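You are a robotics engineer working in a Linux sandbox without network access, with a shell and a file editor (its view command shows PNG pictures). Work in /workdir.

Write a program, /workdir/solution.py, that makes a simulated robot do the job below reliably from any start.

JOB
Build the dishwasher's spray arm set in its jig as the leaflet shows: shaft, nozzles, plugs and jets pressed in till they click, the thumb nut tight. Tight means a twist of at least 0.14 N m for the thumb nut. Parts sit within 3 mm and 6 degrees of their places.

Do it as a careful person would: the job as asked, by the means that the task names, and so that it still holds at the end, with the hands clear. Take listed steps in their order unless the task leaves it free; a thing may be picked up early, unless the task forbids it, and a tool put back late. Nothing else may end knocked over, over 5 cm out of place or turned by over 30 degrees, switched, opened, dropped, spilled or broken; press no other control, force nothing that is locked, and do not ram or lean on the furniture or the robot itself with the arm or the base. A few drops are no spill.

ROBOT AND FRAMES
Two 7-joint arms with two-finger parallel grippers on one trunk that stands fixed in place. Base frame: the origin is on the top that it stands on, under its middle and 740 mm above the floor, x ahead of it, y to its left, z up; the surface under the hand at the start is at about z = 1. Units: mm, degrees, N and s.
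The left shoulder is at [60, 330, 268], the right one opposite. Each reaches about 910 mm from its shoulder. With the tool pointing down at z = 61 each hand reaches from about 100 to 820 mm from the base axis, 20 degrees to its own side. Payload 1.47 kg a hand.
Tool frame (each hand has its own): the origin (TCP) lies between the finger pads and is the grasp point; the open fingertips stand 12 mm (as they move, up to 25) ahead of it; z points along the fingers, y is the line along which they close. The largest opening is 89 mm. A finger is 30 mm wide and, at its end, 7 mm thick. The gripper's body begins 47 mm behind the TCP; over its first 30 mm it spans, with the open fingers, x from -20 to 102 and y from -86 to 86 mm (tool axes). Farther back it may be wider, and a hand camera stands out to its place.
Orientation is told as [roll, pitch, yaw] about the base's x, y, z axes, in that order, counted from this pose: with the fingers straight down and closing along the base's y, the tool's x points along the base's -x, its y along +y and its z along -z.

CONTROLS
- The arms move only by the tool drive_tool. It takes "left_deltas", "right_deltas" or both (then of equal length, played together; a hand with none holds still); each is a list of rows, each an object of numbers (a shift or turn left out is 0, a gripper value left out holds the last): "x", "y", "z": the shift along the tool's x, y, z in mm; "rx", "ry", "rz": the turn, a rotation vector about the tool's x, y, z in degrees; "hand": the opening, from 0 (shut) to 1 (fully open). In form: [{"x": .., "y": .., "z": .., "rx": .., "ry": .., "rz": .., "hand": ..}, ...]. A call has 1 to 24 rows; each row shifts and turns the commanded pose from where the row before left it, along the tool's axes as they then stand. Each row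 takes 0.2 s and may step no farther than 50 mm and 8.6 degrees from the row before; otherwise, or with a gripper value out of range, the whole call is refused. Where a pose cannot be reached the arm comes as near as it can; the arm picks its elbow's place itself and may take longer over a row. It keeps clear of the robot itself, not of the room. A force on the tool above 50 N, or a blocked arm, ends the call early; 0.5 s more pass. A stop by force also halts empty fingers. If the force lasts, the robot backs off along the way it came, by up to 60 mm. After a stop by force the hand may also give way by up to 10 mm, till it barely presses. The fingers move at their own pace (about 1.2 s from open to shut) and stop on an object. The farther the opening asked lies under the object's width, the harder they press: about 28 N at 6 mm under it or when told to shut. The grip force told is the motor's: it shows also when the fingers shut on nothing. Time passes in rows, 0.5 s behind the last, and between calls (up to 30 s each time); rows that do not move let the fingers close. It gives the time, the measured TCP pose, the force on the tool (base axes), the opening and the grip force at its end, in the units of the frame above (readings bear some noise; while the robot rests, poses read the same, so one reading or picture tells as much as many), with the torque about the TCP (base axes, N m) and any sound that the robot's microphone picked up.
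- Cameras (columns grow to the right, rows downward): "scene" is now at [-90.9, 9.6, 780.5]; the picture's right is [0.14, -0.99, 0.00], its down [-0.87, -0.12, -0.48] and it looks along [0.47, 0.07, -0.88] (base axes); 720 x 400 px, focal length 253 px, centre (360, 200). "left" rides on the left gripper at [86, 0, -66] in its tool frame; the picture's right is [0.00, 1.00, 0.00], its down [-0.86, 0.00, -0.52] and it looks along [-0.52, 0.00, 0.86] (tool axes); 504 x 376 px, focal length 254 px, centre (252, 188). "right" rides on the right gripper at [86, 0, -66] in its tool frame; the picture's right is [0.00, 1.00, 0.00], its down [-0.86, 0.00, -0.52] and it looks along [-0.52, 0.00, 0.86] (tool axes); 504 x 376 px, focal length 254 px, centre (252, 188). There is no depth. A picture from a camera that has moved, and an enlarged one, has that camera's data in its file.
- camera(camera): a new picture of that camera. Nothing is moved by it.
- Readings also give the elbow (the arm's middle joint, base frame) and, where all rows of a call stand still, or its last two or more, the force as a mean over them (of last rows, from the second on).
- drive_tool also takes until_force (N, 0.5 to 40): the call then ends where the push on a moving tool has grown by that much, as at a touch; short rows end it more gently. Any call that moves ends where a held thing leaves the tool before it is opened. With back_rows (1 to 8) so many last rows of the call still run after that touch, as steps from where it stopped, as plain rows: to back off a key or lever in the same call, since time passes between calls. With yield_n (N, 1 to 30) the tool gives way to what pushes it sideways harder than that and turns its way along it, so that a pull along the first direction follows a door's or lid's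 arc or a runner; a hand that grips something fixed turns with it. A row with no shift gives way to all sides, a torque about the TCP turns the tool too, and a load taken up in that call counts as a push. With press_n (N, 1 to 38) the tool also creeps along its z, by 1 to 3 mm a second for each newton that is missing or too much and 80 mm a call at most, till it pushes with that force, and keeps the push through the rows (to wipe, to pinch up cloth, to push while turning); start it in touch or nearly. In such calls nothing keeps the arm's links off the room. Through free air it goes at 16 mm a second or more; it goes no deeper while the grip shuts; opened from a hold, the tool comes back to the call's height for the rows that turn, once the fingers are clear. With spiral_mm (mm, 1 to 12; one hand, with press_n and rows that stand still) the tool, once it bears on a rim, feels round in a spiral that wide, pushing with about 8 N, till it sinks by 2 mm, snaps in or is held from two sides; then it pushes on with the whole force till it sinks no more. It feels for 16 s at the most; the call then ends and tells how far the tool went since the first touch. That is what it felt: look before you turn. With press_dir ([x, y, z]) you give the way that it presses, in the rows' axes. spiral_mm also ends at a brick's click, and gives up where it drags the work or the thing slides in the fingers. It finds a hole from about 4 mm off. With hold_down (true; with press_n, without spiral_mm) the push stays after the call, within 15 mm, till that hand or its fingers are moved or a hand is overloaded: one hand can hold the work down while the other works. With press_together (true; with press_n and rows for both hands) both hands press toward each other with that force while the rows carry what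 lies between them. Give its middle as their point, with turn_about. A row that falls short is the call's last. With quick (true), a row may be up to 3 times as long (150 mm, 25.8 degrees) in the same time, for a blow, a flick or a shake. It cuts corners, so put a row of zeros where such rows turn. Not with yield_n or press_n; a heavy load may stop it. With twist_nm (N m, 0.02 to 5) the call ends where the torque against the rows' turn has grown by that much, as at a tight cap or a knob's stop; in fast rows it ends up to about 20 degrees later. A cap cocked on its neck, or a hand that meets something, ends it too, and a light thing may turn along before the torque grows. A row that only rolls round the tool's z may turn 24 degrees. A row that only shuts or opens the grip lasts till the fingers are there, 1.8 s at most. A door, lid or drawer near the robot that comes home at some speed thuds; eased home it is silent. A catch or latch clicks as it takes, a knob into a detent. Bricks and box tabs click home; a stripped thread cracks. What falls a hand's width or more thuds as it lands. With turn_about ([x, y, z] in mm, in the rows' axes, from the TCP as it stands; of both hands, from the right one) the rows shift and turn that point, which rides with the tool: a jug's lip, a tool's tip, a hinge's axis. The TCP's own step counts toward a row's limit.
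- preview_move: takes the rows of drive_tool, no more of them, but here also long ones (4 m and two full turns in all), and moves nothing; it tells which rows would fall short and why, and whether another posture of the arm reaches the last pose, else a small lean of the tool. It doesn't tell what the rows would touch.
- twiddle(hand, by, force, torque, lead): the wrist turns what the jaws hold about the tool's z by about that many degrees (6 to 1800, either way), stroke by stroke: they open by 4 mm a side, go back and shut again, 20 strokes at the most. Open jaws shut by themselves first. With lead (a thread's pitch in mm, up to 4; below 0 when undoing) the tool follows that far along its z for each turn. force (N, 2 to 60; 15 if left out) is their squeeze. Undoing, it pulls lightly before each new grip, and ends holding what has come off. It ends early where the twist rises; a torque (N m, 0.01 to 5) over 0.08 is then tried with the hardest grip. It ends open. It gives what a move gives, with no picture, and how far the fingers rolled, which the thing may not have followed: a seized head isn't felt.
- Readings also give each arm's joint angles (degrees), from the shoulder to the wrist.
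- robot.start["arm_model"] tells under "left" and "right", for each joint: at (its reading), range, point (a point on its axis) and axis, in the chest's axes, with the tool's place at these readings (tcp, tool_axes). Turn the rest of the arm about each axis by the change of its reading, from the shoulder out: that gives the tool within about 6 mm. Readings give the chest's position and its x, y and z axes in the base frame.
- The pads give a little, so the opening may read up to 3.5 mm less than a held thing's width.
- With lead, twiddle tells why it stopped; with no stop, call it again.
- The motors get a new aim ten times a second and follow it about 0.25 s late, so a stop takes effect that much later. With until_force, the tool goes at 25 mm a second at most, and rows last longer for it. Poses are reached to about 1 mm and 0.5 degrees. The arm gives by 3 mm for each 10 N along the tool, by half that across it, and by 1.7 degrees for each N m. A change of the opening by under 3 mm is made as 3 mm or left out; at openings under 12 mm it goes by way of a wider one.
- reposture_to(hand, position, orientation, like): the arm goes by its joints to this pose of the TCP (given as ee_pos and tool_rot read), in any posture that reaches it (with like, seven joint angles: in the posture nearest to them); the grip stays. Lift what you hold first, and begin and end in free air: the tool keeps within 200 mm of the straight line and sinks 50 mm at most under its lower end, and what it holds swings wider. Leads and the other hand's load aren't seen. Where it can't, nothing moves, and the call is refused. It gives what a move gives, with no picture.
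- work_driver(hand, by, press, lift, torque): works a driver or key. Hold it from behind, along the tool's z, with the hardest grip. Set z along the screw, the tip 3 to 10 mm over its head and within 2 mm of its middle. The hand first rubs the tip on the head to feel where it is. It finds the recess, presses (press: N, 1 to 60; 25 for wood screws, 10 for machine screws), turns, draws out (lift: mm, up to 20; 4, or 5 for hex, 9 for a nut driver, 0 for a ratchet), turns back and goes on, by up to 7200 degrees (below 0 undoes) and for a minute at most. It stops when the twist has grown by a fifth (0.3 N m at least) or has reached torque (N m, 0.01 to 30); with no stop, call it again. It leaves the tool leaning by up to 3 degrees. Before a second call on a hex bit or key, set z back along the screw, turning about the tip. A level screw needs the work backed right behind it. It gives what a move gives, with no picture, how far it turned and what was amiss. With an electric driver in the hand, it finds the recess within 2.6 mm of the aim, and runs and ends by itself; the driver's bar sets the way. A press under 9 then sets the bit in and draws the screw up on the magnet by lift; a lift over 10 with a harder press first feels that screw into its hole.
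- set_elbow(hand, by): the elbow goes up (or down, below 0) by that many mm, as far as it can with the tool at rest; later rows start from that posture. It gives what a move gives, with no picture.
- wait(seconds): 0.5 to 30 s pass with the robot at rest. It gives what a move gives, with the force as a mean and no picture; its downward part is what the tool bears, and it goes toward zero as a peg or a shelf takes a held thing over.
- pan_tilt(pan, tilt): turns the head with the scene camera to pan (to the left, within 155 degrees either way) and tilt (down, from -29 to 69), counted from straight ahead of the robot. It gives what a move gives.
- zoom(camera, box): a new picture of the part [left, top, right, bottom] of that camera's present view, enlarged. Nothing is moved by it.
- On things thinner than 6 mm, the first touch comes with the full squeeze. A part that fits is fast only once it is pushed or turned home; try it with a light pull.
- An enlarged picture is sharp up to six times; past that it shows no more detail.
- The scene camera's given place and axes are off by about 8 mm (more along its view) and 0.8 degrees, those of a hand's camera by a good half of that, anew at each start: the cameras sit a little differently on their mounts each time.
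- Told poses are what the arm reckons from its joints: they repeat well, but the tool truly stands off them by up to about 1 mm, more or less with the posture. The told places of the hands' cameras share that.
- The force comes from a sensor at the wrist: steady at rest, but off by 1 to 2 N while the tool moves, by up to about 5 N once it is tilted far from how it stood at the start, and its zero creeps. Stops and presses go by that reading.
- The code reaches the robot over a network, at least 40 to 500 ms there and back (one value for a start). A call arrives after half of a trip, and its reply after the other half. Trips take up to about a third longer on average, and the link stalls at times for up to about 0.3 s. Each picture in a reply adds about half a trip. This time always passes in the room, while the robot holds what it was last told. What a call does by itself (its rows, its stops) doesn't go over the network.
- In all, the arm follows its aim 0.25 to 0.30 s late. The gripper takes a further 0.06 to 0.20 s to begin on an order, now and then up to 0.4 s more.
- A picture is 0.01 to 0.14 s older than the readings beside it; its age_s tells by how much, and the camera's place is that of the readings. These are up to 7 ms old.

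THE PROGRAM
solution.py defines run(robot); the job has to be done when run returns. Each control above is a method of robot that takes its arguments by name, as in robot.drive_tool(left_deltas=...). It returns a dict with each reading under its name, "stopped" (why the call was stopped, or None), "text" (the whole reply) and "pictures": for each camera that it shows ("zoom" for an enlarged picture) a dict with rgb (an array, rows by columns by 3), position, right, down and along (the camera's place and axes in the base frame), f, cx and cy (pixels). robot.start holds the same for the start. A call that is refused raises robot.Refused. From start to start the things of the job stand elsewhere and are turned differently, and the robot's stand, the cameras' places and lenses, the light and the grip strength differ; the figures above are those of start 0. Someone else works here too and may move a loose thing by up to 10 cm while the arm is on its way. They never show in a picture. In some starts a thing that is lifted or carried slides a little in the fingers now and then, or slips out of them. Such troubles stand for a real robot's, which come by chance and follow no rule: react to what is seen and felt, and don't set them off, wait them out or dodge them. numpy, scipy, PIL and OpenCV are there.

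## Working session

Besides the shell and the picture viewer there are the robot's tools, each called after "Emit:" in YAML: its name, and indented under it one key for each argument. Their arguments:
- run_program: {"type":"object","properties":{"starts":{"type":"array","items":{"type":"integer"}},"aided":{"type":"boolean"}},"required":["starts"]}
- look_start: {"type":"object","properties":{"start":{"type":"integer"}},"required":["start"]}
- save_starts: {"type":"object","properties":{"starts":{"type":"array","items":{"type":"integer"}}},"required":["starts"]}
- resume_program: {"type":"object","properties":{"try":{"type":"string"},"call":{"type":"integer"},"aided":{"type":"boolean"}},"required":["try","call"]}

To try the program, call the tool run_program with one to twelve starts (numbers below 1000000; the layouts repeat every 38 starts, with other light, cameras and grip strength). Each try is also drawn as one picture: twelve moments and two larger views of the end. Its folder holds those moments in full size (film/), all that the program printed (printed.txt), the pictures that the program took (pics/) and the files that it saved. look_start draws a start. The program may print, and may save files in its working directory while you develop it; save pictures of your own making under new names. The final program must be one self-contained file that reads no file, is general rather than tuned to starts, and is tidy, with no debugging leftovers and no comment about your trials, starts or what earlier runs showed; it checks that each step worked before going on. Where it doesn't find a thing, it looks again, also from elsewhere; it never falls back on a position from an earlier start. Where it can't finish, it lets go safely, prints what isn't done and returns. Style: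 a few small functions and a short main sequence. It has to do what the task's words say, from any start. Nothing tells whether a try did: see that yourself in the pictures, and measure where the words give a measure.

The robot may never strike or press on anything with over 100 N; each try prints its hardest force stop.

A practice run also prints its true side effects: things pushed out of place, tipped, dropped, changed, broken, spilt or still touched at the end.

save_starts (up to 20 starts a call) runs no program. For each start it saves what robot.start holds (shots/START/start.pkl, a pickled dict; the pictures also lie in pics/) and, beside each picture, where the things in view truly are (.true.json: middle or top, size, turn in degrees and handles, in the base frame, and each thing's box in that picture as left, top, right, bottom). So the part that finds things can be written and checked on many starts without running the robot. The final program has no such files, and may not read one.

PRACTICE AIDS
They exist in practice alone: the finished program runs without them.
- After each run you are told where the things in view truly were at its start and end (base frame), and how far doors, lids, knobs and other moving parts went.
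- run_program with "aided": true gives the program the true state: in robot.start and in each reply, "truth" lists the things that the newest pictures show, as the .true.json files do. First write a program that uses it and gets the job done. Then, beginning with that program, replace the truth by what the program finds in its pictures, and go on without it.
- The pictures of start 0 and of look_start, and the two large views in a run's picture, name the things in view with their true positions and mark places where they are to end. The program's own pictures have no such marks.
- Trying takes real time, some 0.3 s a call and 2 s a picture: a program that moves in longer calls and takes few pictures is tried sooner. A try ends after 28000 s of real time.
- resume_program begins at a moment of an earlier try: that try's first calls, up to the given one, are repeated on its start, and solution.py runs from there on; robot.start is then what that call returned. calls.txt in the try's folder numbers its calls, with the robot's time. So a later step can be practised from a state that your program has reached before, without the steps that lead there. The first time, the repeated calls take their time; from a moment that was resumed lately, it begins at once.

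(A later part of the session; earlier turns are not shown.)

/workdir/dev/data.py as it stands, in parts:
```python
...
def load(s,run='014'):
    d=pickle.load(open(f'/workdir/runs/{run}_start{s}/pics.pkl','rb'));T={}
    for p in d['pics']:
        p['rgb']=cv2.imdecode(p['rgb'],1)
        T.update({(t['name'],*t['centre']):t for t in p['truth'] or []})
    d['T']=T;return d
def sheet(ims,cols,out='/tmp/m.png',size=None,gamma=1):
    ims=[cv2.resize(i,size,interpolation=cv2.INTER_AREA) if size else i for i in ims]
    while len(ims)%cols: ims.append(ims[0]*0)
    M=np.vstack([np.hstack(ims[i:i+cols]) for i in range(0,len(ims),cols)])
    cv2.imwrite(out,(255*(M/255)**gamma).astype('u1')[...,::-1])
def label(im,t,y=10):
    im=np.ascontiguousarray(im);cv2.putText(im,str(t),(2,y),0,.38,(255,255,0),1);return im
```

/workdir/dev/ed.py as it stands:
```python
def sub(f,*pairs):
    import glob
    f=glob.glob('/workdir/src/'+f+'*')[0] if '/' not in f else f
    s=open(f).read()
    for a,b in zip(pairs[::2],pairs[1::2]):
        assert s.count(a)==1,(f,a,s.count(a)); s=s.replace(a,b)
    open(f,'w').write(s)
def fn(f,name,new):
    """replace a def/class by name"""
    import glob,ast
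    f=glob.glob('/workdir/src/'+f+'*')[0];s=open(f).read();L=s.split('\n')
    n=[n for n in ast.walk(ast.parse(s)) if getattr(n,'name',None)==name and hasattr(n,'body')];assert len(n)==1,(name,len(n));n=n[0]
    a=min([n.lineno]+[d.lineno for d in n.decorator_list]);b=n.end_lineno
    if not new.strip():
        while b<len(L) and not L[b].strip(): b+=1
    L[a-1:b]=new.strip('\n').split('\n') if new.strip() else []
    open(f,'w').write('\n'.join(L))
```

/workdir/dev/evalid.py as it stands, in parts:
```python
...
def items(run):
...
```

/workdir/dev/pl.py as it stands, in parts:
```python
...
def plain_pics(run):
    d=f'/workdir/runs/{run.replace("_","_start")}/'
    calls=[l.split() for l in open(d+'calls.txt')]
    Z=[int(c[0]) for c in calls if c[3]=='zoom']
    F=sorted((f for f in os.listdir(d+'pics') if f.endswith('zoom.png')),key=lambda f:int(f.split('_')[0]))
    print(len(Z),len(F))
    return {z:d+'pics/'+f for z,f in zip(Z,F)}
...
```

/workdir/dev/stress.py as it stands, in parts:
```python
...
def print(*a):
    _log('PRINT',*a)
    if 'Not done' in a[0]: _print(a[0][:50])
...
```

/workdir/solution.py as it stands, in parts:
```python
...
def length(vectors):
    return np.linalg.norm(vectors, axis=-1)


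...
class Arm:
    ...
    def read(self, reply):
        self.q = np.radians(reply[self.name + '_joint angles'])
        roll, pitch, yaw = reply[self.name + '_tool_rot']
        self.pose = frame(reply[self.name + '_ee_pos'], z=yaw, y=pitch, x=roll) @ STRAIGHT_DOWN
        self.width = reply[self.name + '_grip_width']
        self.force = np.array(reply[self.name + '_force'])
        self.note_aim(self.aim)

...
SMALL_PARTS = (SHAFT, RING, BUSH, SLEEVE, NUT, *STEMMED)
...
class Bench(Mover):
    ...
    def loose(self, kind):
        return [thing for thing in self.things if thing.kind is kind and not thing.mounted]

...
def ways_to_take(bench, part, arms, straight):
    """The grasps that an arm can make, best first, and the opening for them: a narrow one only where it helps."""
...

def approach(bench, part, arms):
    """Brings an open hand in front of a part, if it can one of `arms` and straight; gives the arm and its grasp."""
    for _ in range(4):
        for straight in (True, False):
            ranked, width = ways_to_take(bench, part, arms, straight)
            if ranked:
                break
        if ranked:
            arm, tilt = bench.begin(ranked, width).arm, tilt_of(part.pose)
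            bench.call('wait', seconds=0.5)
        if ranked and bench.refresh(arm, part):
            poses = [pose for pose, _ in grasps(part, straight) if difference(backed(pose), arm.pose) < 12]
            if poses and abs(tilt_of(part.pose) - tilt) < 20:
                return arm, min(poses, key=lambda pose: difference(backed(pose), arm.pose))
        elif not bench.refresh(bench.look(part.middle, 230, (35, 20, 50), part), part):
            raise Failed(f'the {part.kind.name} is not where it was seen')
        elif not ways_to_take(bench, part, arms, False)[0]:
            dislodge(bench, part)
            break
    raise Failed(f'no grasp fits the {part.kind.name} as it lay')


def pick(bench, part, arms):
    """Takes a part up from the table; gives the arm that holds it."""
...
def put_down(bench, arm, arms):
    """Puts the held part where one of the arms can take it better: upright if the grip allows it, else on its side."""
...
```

```bash
cd /workdir && python3 - <<'E'
exec(open('dev/ed.py').read())
sub('g_','''def approach(bench, part, arms):''','''def make_room(bench, part):
    """Puts a loose part that hems this one in elsewhere; tells whether there was one."""
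    for other in [other for kind in SMALL_PARTS for other in bench.loose(kind) if other is not part]:
        if length(other.middle - part.middle) < 45 and ways_to_take(bench, other, bench.arms, False)[0]:
            put_down(bench, pick(bench, other, bench.arms), bench.arms)
            return True
    return False


def approach(bench, part, arms):''',"        elif not ways_to_take(bench, part, arms, False)[0]:\n","        elif not ways_to_take(bench, part, arms, False)[0] and not make_room(bench, part):\n")
E
cat src/*.py > solution.py && python3 - <<'E'
import ast,re,builtins,solution
s=open('/workdir/solution.py').read();t=ast.parse(s)
names=[n.name for n in ast.walk(t) if isinstance(n,(ast.FunctionDef,ast.ClassDef))]+[x.id for n in t.body if isinstance(n,ast.Assign) for x in ast.walk(n.targets[0]) if isinstance(x,ast.Name)]
print('unused',[n for n in names if len(re.findall(r'\b'+n+r'\b',s))<2])
stored={n.id for n in ast.walk(t) if isinstance(n,ast.Name) and isinstance(n.ctx,ast.Store)}|{n.arg for n in ast.walk(t) if isinstance(n,ast.arg)}|set(names)|set(dir(builtins))|set(dir(solution))|{'failure','refusal'}
print('undefined',{n.id for n in ast.walk(t) if isinstance(n,ast.Name)}-stored, max(map(len,s.split('\n'))),len(s.split('\n')))
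E
cp solution.py /tmp/sol_039.py; diff /tmp/sol_038.py solution.py | grep -c '^[<>]'
```

```text
unused ['run']
undefined set() 158 1657
63
```

Emit:
run_program:
  starts: [1012,1013,1014,1015,1016,1017,1018,1019,1020,1021]

```text
start 1012: the program ran to its end; ended at 1513 s after 790 calls; force stops 0; side effects: none; picture: runs/039_start1012/film.png
truly, at the start (base frame, mm): seal ring middle [320.0, -266.0, 6.0], turned -125.0 degrees; bearing bush middle [625.0, -270.0, 5.0], turned -16.0 degrees; bearing bush middle [486.0, -301.0, 7.0], turned -137.0 degrees; spacer sleeve middle [623.0, -349.0, 12.0], turned -19.0 degrees; wash arm middle [131.0, -61.0, 10.0], turned -88.0 degrees; rinse arm middle [443.0, 15.0, 10.0], turned -89.0 degrees; arm shaft middle [280.0, -168.0, 64.0], turned 86.0 degrees; flush plug middle [274.0, 159.0, 13.0], turned -100.0 degrees; flush plug middle [252.0, 288.0, 13.0], turned 96.0 degrees; wash nozzle middle [539.0, 283.0, 13.0], turned 65.0 degrees; wash nozzle middle [200.0, 129.0, 11.0], turned 137.0 degrees; wash nozzle middle [223.0, 222.0, 13.0], turned 16.0 degrees; wash nozzle middle [193.0, 74.0, 11.0], turned -141.0 degrees; wash nozzle middle [604.0, 294.0, 11.0], turned -143.0 degrees; wash nozzle middle [216.0, -32.0, 13.0], turned 177.0 degrees; rinse jet middle [426.0, -400.0, 7.0], turned 63.0 degrees
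truly, at the end (base frame, mm): bearing bush middle [369.0, 30.0, 117.0], turned -17.0 degrees; spacer sleeve middle [370.0, 30.0, 84.0], turned -5.0 degrees; wash arm middle [369.0, 29.0, 62.0], turned -90.0 degrees; rinse arm middle [369.0, 29.0, 104.0], turned -90.0 degrees; arm shaft middle [369.0, 30.0, 76.0], turned 89.0 degrees; flush plug middle [369.0, -138.0, 75.0], turned -145.0 degrees; flush plug middle [368.0, 196.0, 75.0], turned 67.0 degrees; wash nozzle middle [369.0, -96.0, 75.0], turned 21.0 degrees; wash nozzle middle [368.0, 114.0, 75.0], turned 121.0 degrees; wash nozzle middle [369.0, -16.0, 75.0], turned 17.0 degrees; wash nozzle middle [369.0, -56.0, 75.0], turned 175.0 degrees; wash nozzle middle [368.0, 154.0, 75.0], turned 113.0 degrees; wash nozzle middle [368.0, 74.0, 75.0], turned 178.0 degrees; rinse jet middle [368.0, 194.0, 115.0], turned -132.0 degrees; rinse jet middle [369.0, 104.0, 115.0], turned -137.0 degrees; rinse jet middle [369.0, -136.0, 115.0], turned 23.0 degrees
Setback: the rinse arm slipped out of the fingers
Setback: the fingers missed the jet
Setback: the jet slipped out of the fingers
Setback: the thumb nut slipped out of the fingers
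Setback: the thumb nut slipped out of the fingers

start 1013: the program ran to its end; ended at 1413 s after 603 calls; force stops 0; side effects: none; picture: runs/039_start1013/film.png
truly, at the start (base frame, mm): seal ring middle [357.0, -97.0, 6.0], turned -150.0 degrees; bearing bush middle [157.0, 37.0, 5.0], turned 153.0 degrees; bearing bush middle [627.0, -107.0, 5.0], turned -77.0 degrees; spacer sleeve middle [119.0, -31.0, 12.0], turned -50.0 degrees; wash arm middle [275.0, 231.0, 12.0], turned -87.0 degrees; rinse arm middle [456.0, 143.0, 10.0], turned -88.0 degrees; arm shaft middle [285.0, -28.0, 64.0], turned -123.0 degrees; flush plug middle [349.0, 645.0, 13.0], turned -102.0 degrees; flush plug middle [512.0, 476.0, 13.0], turned -6.0 degrees; wash nozzle middle [181.0, 224.0, 11.0], turned -96.0 degrees; wash nozzle middle [530.0, 526.0, 13.0], turned -132.0 degrees; wash nozzle middle [179.0, 345.0, 11.0], turned -12.0 degrees; rinse jet middle [550.0, -230.0, 11.0], turned 129.0 degrees; rinse jet middle [296.0, -103.0, 13.0], turned -55.0 degrees; rinse jet middle [520.0, -36.0, 13.0], turned 137.0 degrees; rinse jet middle [343.0, -45.0, 13.0], turned 120.0 degrees
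truly, at the end (base frame, mm): bearing bush middle [627.0, -107.0, 5.0], turned -77.0 degrees; spacer sleeve middle [119.0, -31.0, 12.0], turned -50.0 degrees; wash arm middle [369.0, 229.0, 62.0], turned -90.0 degrees; rinse arm middle [456.0, 143.0, 10.0], turned -88.0 degrees; arm shaft middle [369.0, 230.0, 76.0], turned -91.0 degrees; flush plug middle [369.0, 396.0, 75.0], turned -86.0 degrees; flush plug middle [368.0, 62.0, 75.0], turned -81.0 degrees; wash nozzle middle [368.0, 144.0, 75.0], turned 159.0 degrees; wash nozzle middle [369.0, 274.0, 75.0], turned -52.0 degrees; wash nozzle middle [369.0, 314.0, 75.0], turned -174.0 degrees; wash nozzle middle [368.0, 104.0, 75.0], turned -178.0 degrees; wash nozzle middle [123.0, 402.0, 8.0], turned 43.0 degrees; wash nozzle middle [368.0, 184.0, 75.0], turned -123.0 degrees; rinse jet middle [296.0, -103.0, 13.0], turned -55.0 degrees; rinse jet middle [343.0, -45.0, 13.0], turned 120.0 degrees; thumb nut middle [145.0, -145.0, 9.0], turned 158.0 degrees
Setback: the nozzle is not where it was seen
Setback: no grasp fits the nozzle as it lay
Setback: no grasp fits the nozzle as it lay
Setback: no grasp fits the nozzle as it lay
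Setback: no grasp fits the nozzle as it lay
Setback: no grasp fits the nozzle as it lay
Setback: no grasp fits the nozzle as it lay
Setback: no grasp fits the nozzle as it lay
Setback: no grasp fits the nozzle as it lay
Setback: no arm reaches there
Setback: no arm reaches there
Setback: no arm reaches there
Setback: no grasp fits the nozzle as it lay
Setback: no grasp fits the nozzle as it lay
Setback: no arm reaches there
Setback: no arm reaches there
Setback: no arm reaches there
Not done: the nozzle and the parts after it are not mounted

start 1014: the program ran to its end; ended at 1430 s after 746 calls; force stops 0; side effects: none; picture: runs/039_start1014/film.png
truly, at the start (base frame, mm): seal ring middle [241.0, -363.0, 6.0], turned 104.0 degrees; bearing bush middle [266.0, -253.0, 7.0], turned -35.0 degrees; bearing bush middle [595.0, -323.0, 5.0], turned -156.0 degrees; spacer sleeve middle [514.0, -290.0, 14.0], turned -137.0 degrees; wash arm middle [175.0, 30.0, 11.0], turned -81.0 degrees; rinse arm middle [503.0, 33.0, 10.0], turned -91.0 degrees; arm shaft middle [406.0, -233.0, 64.0], turned 176.0 degrees; flush plug middle [601.0, 279.0, 11.0], turned 70.0 degrees; flush plug middle [449.0, 259.0, 13.0], turned 161.0 degrees; wash nozzle middle [334.0, 443.0, 13.0], turned 68.0 degrees; wash nozzle middle [401.0, 441.0, 13.0], turned -70.0 degrees; wash nozzle middle [446.0, 13.0, 13.0], turned 160.0 degrees; wash nozzle middle [324.0, 286.0, 13.0], turned -147.0 degrees; rinse jet middle [313.0, -255.0, 13.0], turned 26.0 degrees; rinse jet middle [456.0, -207.0, 13.0], turned -174.0 degrees; rinse jet middle [454.0, -123.0, 13.0], turned -85.0 degrees
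truly, at the end (base frame, mm): bearing bush middle [369.0, 30.0, 117.0], turned -65.0 degrees; spacer sleeve middle [370.0, 31.0, 84.0], turned -61.0 degrees; wash arm middle [369.0, 31.0, 62.0], turned -90.0 degrees; rinse arm middle [369.0, 30.0, 104.0], turned -90.0 degrees; arm shaft middle [369.0, 30.0, 76.0], turned -180.0 degrees; wash nozzle middle [368.0, 76.0, 75.0], turned -171.0 degrees; wash nozzle middle [369.0, -14.0, 75.0], turned -178.0 degrees; rinse jet middle [369.0, -135.0, 115.0], turned -115.0 degrees; thumb nut middle [369.0, 30.0, 132.0], turned 74.0 degrees
Setback: no arm reaches there

start 1015: the program ran to its end; ended at 1756 s after 865 calls; force stops 1, the hardest at 50 N; side effects: none; picture: runs/039_start1015/film.png
truly, at the start (base frame, mm): seal ring middle [519.0, -437.0, 6.0], turned -21.0 degrees; bearing bush middle [209.0, -141.0, 7.0], turned -9.0 degrees; bearing bush middle [568.0, -388.0, 5.0], turned -173.0 degrees; spacer sleeve middle [499.0, -320.0, 14.0], turned 89.0 degrees; wash arm middle [277.0, 28.0, 12.0], turned -90.0 degrees; rinse arm middle [464.0, -7.0, 10.0], turned -87.0 degrees; arm shaft middle [147.0, -205.0, 62.0], turned -17.0 degrees; flush plug middle [426.0, 246.0, 13.0], turned 11.0 degrees; flush plug middle [126.0, 243.0, 11.0], turned -177.0 degrees; wash nozzle middle [207.0, 221.0, 11.0], turned -131.0 degrees; wash nozzle middle [517.0, 198.0, 13.0], turned -32.0 degrees; wash nozzle middle [558.0, 312.0, 11.0], turned 17.0 degrees; wash nozzle middle [523.0, 18.0, 13.0], turned -6.0 degrees; wash nozzle middle [428.0, 414.0, 13.0], turned -122.0 degrees; wash nozzle middle [359.0, 419.0, 13.0], turned 98.0 degrees; rinse jet middle [405.0, -243.0, 13.0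], turned 19.0 degrees
truly, at the end (base frame, mm): bearing bush middle [568.0, -388.0, 5.0], turned -173.0 degrees; wash arm middle [369.0, 31.0, 62.0], turned -90.0 degrees; rinse arm middle [368.0, 31.0, 104.0], turned -90.0 degrees; arm shaft middle [369.0, 30.0, 76.0], turned -179.0 degrees; flush plug middle [368.0, 198.0, 75.0], turned -120.0 degrees; flush plug middle [369.0, -136.0, 75.0], turned 137.0 degrees; wash nozzle middle [369.0, -94.0, 75.0], turned -44.0 degrees; rinse jet middle [369.0, -44.0, 115.0], turned -11.0 degrees; rinse jet middle [368.0, 106.0, 115.0], turned 144.0 degrees; rinse jet middle [550.0, -172.0, 7.0], turned -178.0 degrees; rinse jet middle [369.0, -134.0, 115.0], turned 41.0 degrees; thumb nut middle [200.0, 63.0, 9.0], turned -111.0 degrees
Setback: the nozzle is not where it was seen
Setback: the jet slipped out of the fingers
Setback: the jet is not in its seat
Setback: no grasp fits the jet as it lay
Setback: no grasp fits the jet as it lay
Setback: no grasp fits the jet as it lay
Setback: no arm reaches there
Setback: no grasp fits the jet as it lay
Setback: no grasp fits the jet as it lay
Setback: no arm reaches there
Setback: no grasp fits the jet as it lay
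Setback: no grasp fits the jet as it lay
Setback: no grasp fits the jet as it lay
Setback: no arm reaches there
Setback: no grasp fits the jet as it lay
Setback: no grasp fits the jet as it lay
Setback: no grasp fits the jet as it lay
Not done: the jet and the parts after it are not mounted

start 1016: the program ran to its end; ended at 1291 s after 703 calls; force stops 0; side effects: none; picture: runs/039_start1016/film.png
truly, at the start (base frame, mm): seal ring middle [230.0, -340.0, 6.0], turned 36.0 degrees; bearing bush middle [527.0, -338.0, 7.0], turned -107.0 degrees; bearing bush middle [432.0, -389.0, 7.0], turned -15.0 degrees; spacer sleeve middle [259.0, -417.0, 14.0], turned 46.0 degrees; wash arm middle [281.0, -112.0, 12.0], turned 88.0 degrees; rinse arm middle [478.0, -70.0, 10.0], turned -90.0 degrees; arm shaft middle [486.0, -394.0, 64.0], turned -38.0 degrees; flush plug middle [524.0, 173.0, 13.0], turned 95.0 degrees; flush plug middle [394.0, 376.0, 10.0], turned 5.0 degrees; wash nozzle middle [287.0, 148.0, 13.0], turned 180.0 degrees; wash nozzle middle [519.0, 130.0, 13.0], turned 19.0 degrees; rinse jet middle [575.0, -298.0, 11.0], turned 78.0 degrees; rinse jet middle [417.0, -333.0, 13.0], turned 59.0 degrees; rinse jet middle [387.0, -405.0, 13.0], turned -97.0 degrees; thumb nut middle [131.0, -99.0, 9.0], turned -178.0 degrees; spray arm jig middle [370.0, -70.0, 55.0], turned -90.0 degrees
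truly, at the end (base frame, mm): spacer sleeve middle [259.0, -417.0, 14.0], turned 46.0 degrees; wash arm middle [369.0, -70.0, 62.0], turned 90.0 degrees; rinse arm middle [478.0, -70.0, 10.0], turned -90.0 degrees; thumb nut middle [131.0, -99.0, 9.0], turned -178.0 degrees
Setback: the fingers missed the nozzle
Setback: no arm reaches there
Setback: no nozzle was found
Not done: the nozzle and the parts after it are not mounted

start 1017: the program ran to its end; ended at 1289 s after 643 calls; force stops 0; side effects: none; picture: runs/039_start1017/film.png
truly, at the start (base frame, mm): seal ring middle [554.0, -272.0, 4.0], turned -71.0 degrees; bearing bush middle [193.0, -291.0, 7.0], turned 55.0 degrees; bearing bush middle [270.0, -244.0, 7.0], turned -29.0 degrees; spacer sleeve middle [467.0, -110.0, 14.0], turned 158.0 degrees; wash arm middle [144.0, -8.0, 12.0], turned 109.0 degrees; rinse arm middle [405.0, 79.0, 10.0], turned -89.0 degrees; arm shaft middle [268.0, -182.0, 64.0], turned -19.0 degrees; flush plug middle [444.0, 417.0, 13.0], turned 37.0 degrees; wash nozzle middle [442.0, 494.0, 13.0], turned -59.0 degrees; wash nozzle middle [218.0, 298.0, 13.0], turned 67.0 degrees; wash nozzle middle [213.0, 217.0, 13.0], turned -133.0 degrees; wash nozzle middle [115.0, 236.0, 11.0], turned -78.0 degrees; wash nozzle middle [465.0, 144.0, 13.0], turned 13.0 degrees; wash nozzle middle [257.0, 203.0, 13.0], turned 77.0 degrees; rinse jet middle [416.0, -374.0, 13.0], turned -55.0 degrees; rinse jet middle [337.0, -212.0, 13.0], turned -96.0 degrees
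truly, at the end (base frame, mm): bearing bush middle [319.0, 80.0, 117.0], turned 161.0 degrees; spacer sleeve middle [319.0, 80.0, 84.0], turned -156.0 degrees; wash arm middle [320.0, 79.0, 62.0], turned 90.0 degrees; rinse arm middle [319.0, 80.0, 104.0], turned -90.0 degrees; arm shaft middle [319.0, 80.0, 76.0], turned 0.0 degrees; wash nozzle middle [319.0, 164.0, 75.0], turned 36.0 degrees; wash nozzle middle [319.0, 124.0, 75.0], turned 59.0 degrees; wash nozzle middle [320.0, 34.0, 75.0], turned 16.0 degrees; rinse jet middle [319.0, 5.0, 115.0], turned -125.0 degrees; rinse jet middle [319.0, -85.0, 115.0], turned 147.0 degrees; thumb nut middle [319.0, 80.0, 132.0], turned -15.0 degrees

start 1018: the program ran to its end; ended at 1233 s after 607 calls; force stops 0; side effects: none; picture: runs/039_start1018/film.png
truly, at the start (base frame, mm): seal ring middle [223.0, -248.0, 6.0], turned 60.0 degrees; bearing bush middle [139.0, 6.0, 5.0], turned -154.0 degrees; bearing bush middle [358.0, -352.0, 7.0], turned 120.0 degrees; spacer sleeve middle [453.0, -298.0, 14.0], turned -61.0 degrees; wash arm middle [226.0, 0.0, 12.0], turned -91.0 degrees; rinse arm middle [443.0, -35.0, 10.0], turned -93.0 degrees; arm shaft middle [334.0, -304.0, 64.0], turned -176.0 degrees; flush plug middle [512.0, 306.0, 11.0], turned 117.0 degrees; flush plug middle [382.0, 430.0, 11.0], turned 77.0 degrees; wash nozzle middle [99.0, 141.0, 11.0], turned 153.0 degrees; wash nozzle middle [321.0, 229.0, 13.0], turned 152.0 degrees; wash nozzle middle [240.0, 411.0, 11.0], turned 103.0 degrees; wash nozzle middle [386.0, 12.0, 13.0], turned 36.0 degrees; wash nozzle middle [486.0, 375.0, 13.0], turned -99.0 degrees; wash nozzle middle [454.0, 235.0, 13.0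], turned -21.0 degrees; rinse jet middle [550.0, -419.0, 11.0], turned 65.0 degrees
truly, at the end (base frame, mm): bearing bush middle [319.0, -20.0, 117.0], turned 150.0 degrees; wash arm middle [319.0, -19.0, 62.0], turned -90.0 degrees; rinse arm middle [319.0, -19.0, 104.0], turned -90.0 degrees; arm shaft middle [319.0, -20.0, 76.0], turned 179.0 degrees; flush plug middle [319.0, -186.0, 75.0], turned 60.0 degrees; wash nozzle middle [319.0, 66.0, 75.0], turned 31.0 degrees; wash nozzle middle [319.0, 106.0, 75.0], turned -2.0 degrees; wash nozzle middle [319.0, 26.0, 75.0], turned 81.0 degrees; wash nozzle middle [319.0, -144.0, 75.0], turned -159.0 degrees; wash nozzle middle [319.0, -104.0, 75.0], turned -19.0 degrees; rinse jet middle [320.0, -94.0, 115.0], turned -157.0 degrees; rinse jet middle [320.0, -184.0, 115.0], turned -16.0 degrees; thumb nut middle [319.0, -20.0, 132.0], turned 100.0 degrees
Setback: the right arm has no free way
Setback: the right arm has no free way

start 1019: the program ran to its end; ended at 1346 s after 682 calls; force stops 0; side effects: none; picture: runs/039_start1019/film.png
truly, at the start (base frame, mm): seal ring middle [434.0, -203.0, 6.0], turned 44.0 degrees; bearing bush middle [484.0, -385.0, 7.0], turned 50.0 degrees; bearing bush middle [145.0, -46.0, 5.0], turned -148.0 degrees; spacer sleeve middle [198.0, -130.0, 12.0], turned 109.0 degrees; wash arm middle [261.0, 80.0, 12.0], turned -90.0 degrees; rinse arm middle [459.0, 107.0, 10.0], turned -90.0 degrees; arm shaft middle [188.0, -229.0, 62.0], turned 153.0 degrees; flush plug middle [521.0, 107.0, 13.0], turned -120.0 degrees; flush plug middle [488.0, 494.0, 13.0], turned 140.0 degrees; wash nozzle middle [315.0, 516.0, 11.0], turned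 -9.0 degrees; wash nozzle middle [426.0, 516.0, 11.0], turned -88.0 degrees; wash nozzle middle [131.0, 138.0, 11.0], turned 151.0 degrees; wash nozzle middle [146.0, 89.0, 11.0], turned 23.0 degrees; thumb nut middle [508.0, -263.0, 11.0], turned -103.0 degrees; spray arm jig middle [370.0, 80.0, 55.0], turned -90.0 degrees; leaflet middle [646.0, 80.0, 133.0], turned -90.0 degrees
truly, at the end (base frame, mm): bearing bush middle [370.0, 80.0, 117.0], turned 51.0 degrees; spacer sleeve middle [369.0, 80.0, 84.0], turned -177.0 degrees; wash arm middle [370.0, 80.0, 62.0], turned -90.0 degrees; rinse arm middle [369.0, 81.0, 104.0], turned -90.0 degrees; arm shaft middle [369.0, 80.0, 76.0], turned -180.0 degrees; flush plug middle [370.0, -87.0, 75.0], turned -165.0 degrees; flush plug middle [371.0, 247.0, 75.0], turned 140.0 degrees; wash nozzle middle [370.0, 35.0, 75.0], turned 76.0 degrees; wash nozzle middle [371.0, 205.0, 75.0], turned -39.0 degrees; wash nozzle middle [370.0, -45.0, 75.0], turned -148.0 degrees; wash nozzle middle [370.0, 165.0, 75.0], turned -31.0 degrees; wash nozzle middle [370.0, -5.0, 75.0], turned -135.0 degrees; wash nozzle middle [370.0, 125.0, 75.0], turned -22.0 degrees; rinse jet middle [369.0, -84.0, 115.0], turned -96.0 degrees; rinse jet middle [369.0, 6.0, 115.0], turned -43.0 degrees; rinse jet middle [368.0, 246.0, 115.0], turned -56.0 degrees
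Setback: no arm reaches there

start 1020: the program ran to its end; ended at 1177 s after 626 calls; force stops 0; side effects: none; picture: runs/039_start1020/film.png
truly, at the start (base frame, mm): seal ring middle [622.0, -42.0, 4.0], turned 172.0 degrees; bearing bush middle [203.0, 285.0, 6.0], turned 129.0 degrees; bearing bush middle [248.0, 6.0, 7.0], turned 84.0 degrees; spacer sleeve middle [151.0, 157.0, 12.0], turned 73.0 degrees; wash arm middle [261.0, 230.0, 12.0], turned -90.0 degrees; rinse arm middle [460.0, 205.0, 10.0], turned -93.0 degrees; arm shaft middle [128.0, 103.0, 62.0], turned -103.0 degrees; flush plug middle [590.0, 542.0, 11.0], turned -174.0 degrees; flush plug middle [297.0, 631.0, 13.0], turned 19.0 degrees; wash nozzle middle [449.0, 458.0, 13.0], turned 129.0 degrees; wash nozzle middle [376.0, 641.0, 13.0], turned -142.0 degrees; rinse jet middle [347.0, -57.0, 13.0], turned 9.0 degrees; rinse jet middle [509.0, -55.0, 13.0], turned -2.0 degrees; rinse jet middle [227.0, -173.0, 13.0], turned 66.0 degrees; rinse jet middle [556.0, -74.0, 11.0], turned 108.0 degrees; thumb nut middle [508.0, -130.0, 11.0], turned -94.0 degrees
truly, at the end (base frame, mm): bearing bush middle [369.0, 230.0, 117.0], turned -160.0 degrees; spacer sleeve middle [370.0, 230.0, 84.0], turned 162.0 degrees; wash arm middle [369.0, 230.0, 62.0], turned -90.0 degrees; rinse arm middle [369.0, 231.0, 104.0], turned -90.0 degrees; arm shaft middle [369.0, 230.0, 76.0], turned -91.0 degrees; flush plug middle [370.0, 63.0, 75.0], turned 111.0 degrees; flush plug middle [368.0, 397.0, 75.0], turned 20.0 degrees; wash nozzle middle [369.0, 185.0, 75.0], turned 130.0 degrees; wash nozzle middle [369.0, 275.0, 75.0], turned -91.0 degrees; rinse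 jet middle [369.0, 156.0, 115.0], turned 54.0 degrees; rinse jet middle [369.0, 66.0, 115.0], turned -48.0 degrees; rinse jet middle [370.0, 396.0, 115.0], turned -129.0 degrees; rinse jet middle [370.0, 306.0, 115.0], turned 154.0 degrees; thumb nut middle [369.0, 230.0, 132.0], turned -78.0 degrees

start 1021: the program ran to its end; ended at 1144 s after 614 calls; force stops 0; side effects: none; picture: runs/039_start1021/film.png
truly, at the start (base frame, mm): bearing bush middle [536.0, 61.0, 7.0], turned -99.0 degrees; spacer sleeve middle [516.0, -116.0, 14.0], turned -15.0 degrees; wash arm middle [171.0, 443.0, 10.0], turned 97.0 degrees; rinse arm middle [449.0, 302.0, 10.0], turned -90.0 degrees; arm shaft middle [296.0, 301.0, 64.0], turned -85.0 degrees; flush plug middle [182.0, 662.0, 11.0], turned -180.0 degrees; flush plug middle [134.0, 680.0, 11.0], turned -75.0 degrees; wash nozzle middle [583.0, 613.0, 11.0], turned 3.0 degrees; wash nozzle middle [356.0, 733.0, 13.0], turned 8.0 degrees; wash nozzle middle [253.0, 612.0, 13.0], turned -55.0 degrees; wash nozzle middle [265.0, 384.0, 13.0], turned -87.0 degrees; wash nozzle middle [538.0, 662.0, 13.0], turned 121.0 degrees; rinse jet middle [575.0, 37.0, 11.0], turned -70.0 degrees; rinse jet middle [522.0, 13.0, 13.0], turned -158.0 degrees; rinse jet middle [291.0, 135.0, 13.0], turned 169.0 degrees; jet holder middle [380.0, -62.0, 10.0], turned -90.0 degrees
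truly, at the end (base frame, mm): bearing bush middle [369.0, 331.0, 117.0], turned -171.0 degrees; spacer sleeve middle [370.0, 330.0, 84.0], turned 62.0 degrees; wash arm middle [369.0, 330.0, 62.0], turned 90.0 degrees; rinse arm middle [369.0, 330.0, 104.0], turned -90.0 degrees; arm shaft middle [369.0, 330.0, 76.0], turned -91.0 degrees; flush plug middle [370.0, 163.0, 75.0], turned 90.0 degrees; flush plug middle [368.0, 497.0, 75.0], turned -89.0 degrees; wash nozzle middle [369.0, 285.0, 75.0], turned 125.0 degrees; wash nozzle middle [368.0, 415.0, 75.0], turned -57.0 degrees; wash nozzle middle [368.0, 455.0, 75.0], turned -7.0 degrees; wash nozzle middle [369.0, 375.0, 75.0], turned -25.0 degrees; rinse jet middle [368.0, 495.0, 115.0], turned 51.0 degrees; rinse jet middle [368.0, 405.0, 115.0], turned -129.0 degrees; rinse jet middle [369.0, 165.0, 115.0], turned 43.0 degrees; rinse jet middle [369.0, 255.0, 115.0], turned -176.0 degrees; thumb nut middle [369.0, 330.0, 132.0], turned 138.0 degrees
Setback: no arm reaches there
```

```bash
cd /workdir && cat >> dev/pl.py <<'E'
def near_pics(run,pt,k0=0,du=200,dv=150):
    M=plain_pics(run);out=[]
    for k,f in M.items():
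        d=json.load(open(f[:-3]+'json'));v=(np.array(pt,float)-d['position'])@np.transpose([d['right'],d['down'],d['along']]);u=v[:2]/v[2]*d['f']+(d['cx'],d['cy'])
        if k>=k0 and v[2]>0 and abs(u[0]-252)<du and abs(u[1]-188)<dv: out.append((k,f))
    return out
def small(f,k,s=.5): return label(cv2.resize(np.array(Image.open(f).convert('RGB')),None,fx=s,fy=s,interpolation=cv2.INTER_AREA),str(k))
E
python3 - <<'E'
exec(open('/workdir/dev/pl.py').read())
A=near_pics('039_1013',(123,402,8),0,300,230);print([k for k,f in A])
sheet([small(f,k) for k,f in A[:36]],6);os.rename('/tmp/m.png','/tmp/m1.png')
A=near_pics('039_1015',(550,-172,7),480,300,230);print([k for k,f in A])
sheet([small(f,k) for k,f in A[::max(1,len(A)//36)][:36]],6)
E
```

```text
138 138
[11, 14, 20, 110, 132, 283, 286, 294, 323, 378, 382, 396, 399, 413, 418, 432, 436, 450, 454, 467, 471, 485, 489, 502, 505, 519, 523, 526, 529, 530, 531, 533, 536, 543, 547, 551, 564, 568, 582, 585, 589, 595, 598, 599, 602]
173 173
[642, 646, 648, 659, 663, 665, 676, 677, 679, 690, 692, 695, 698, 702, 713, 717, 728, 734, 737, 741, 753, 756, 768, 769, 774, 786, 788, 792, 796, 797, 810, 813, 825, 827, 831, 845, 851]
```

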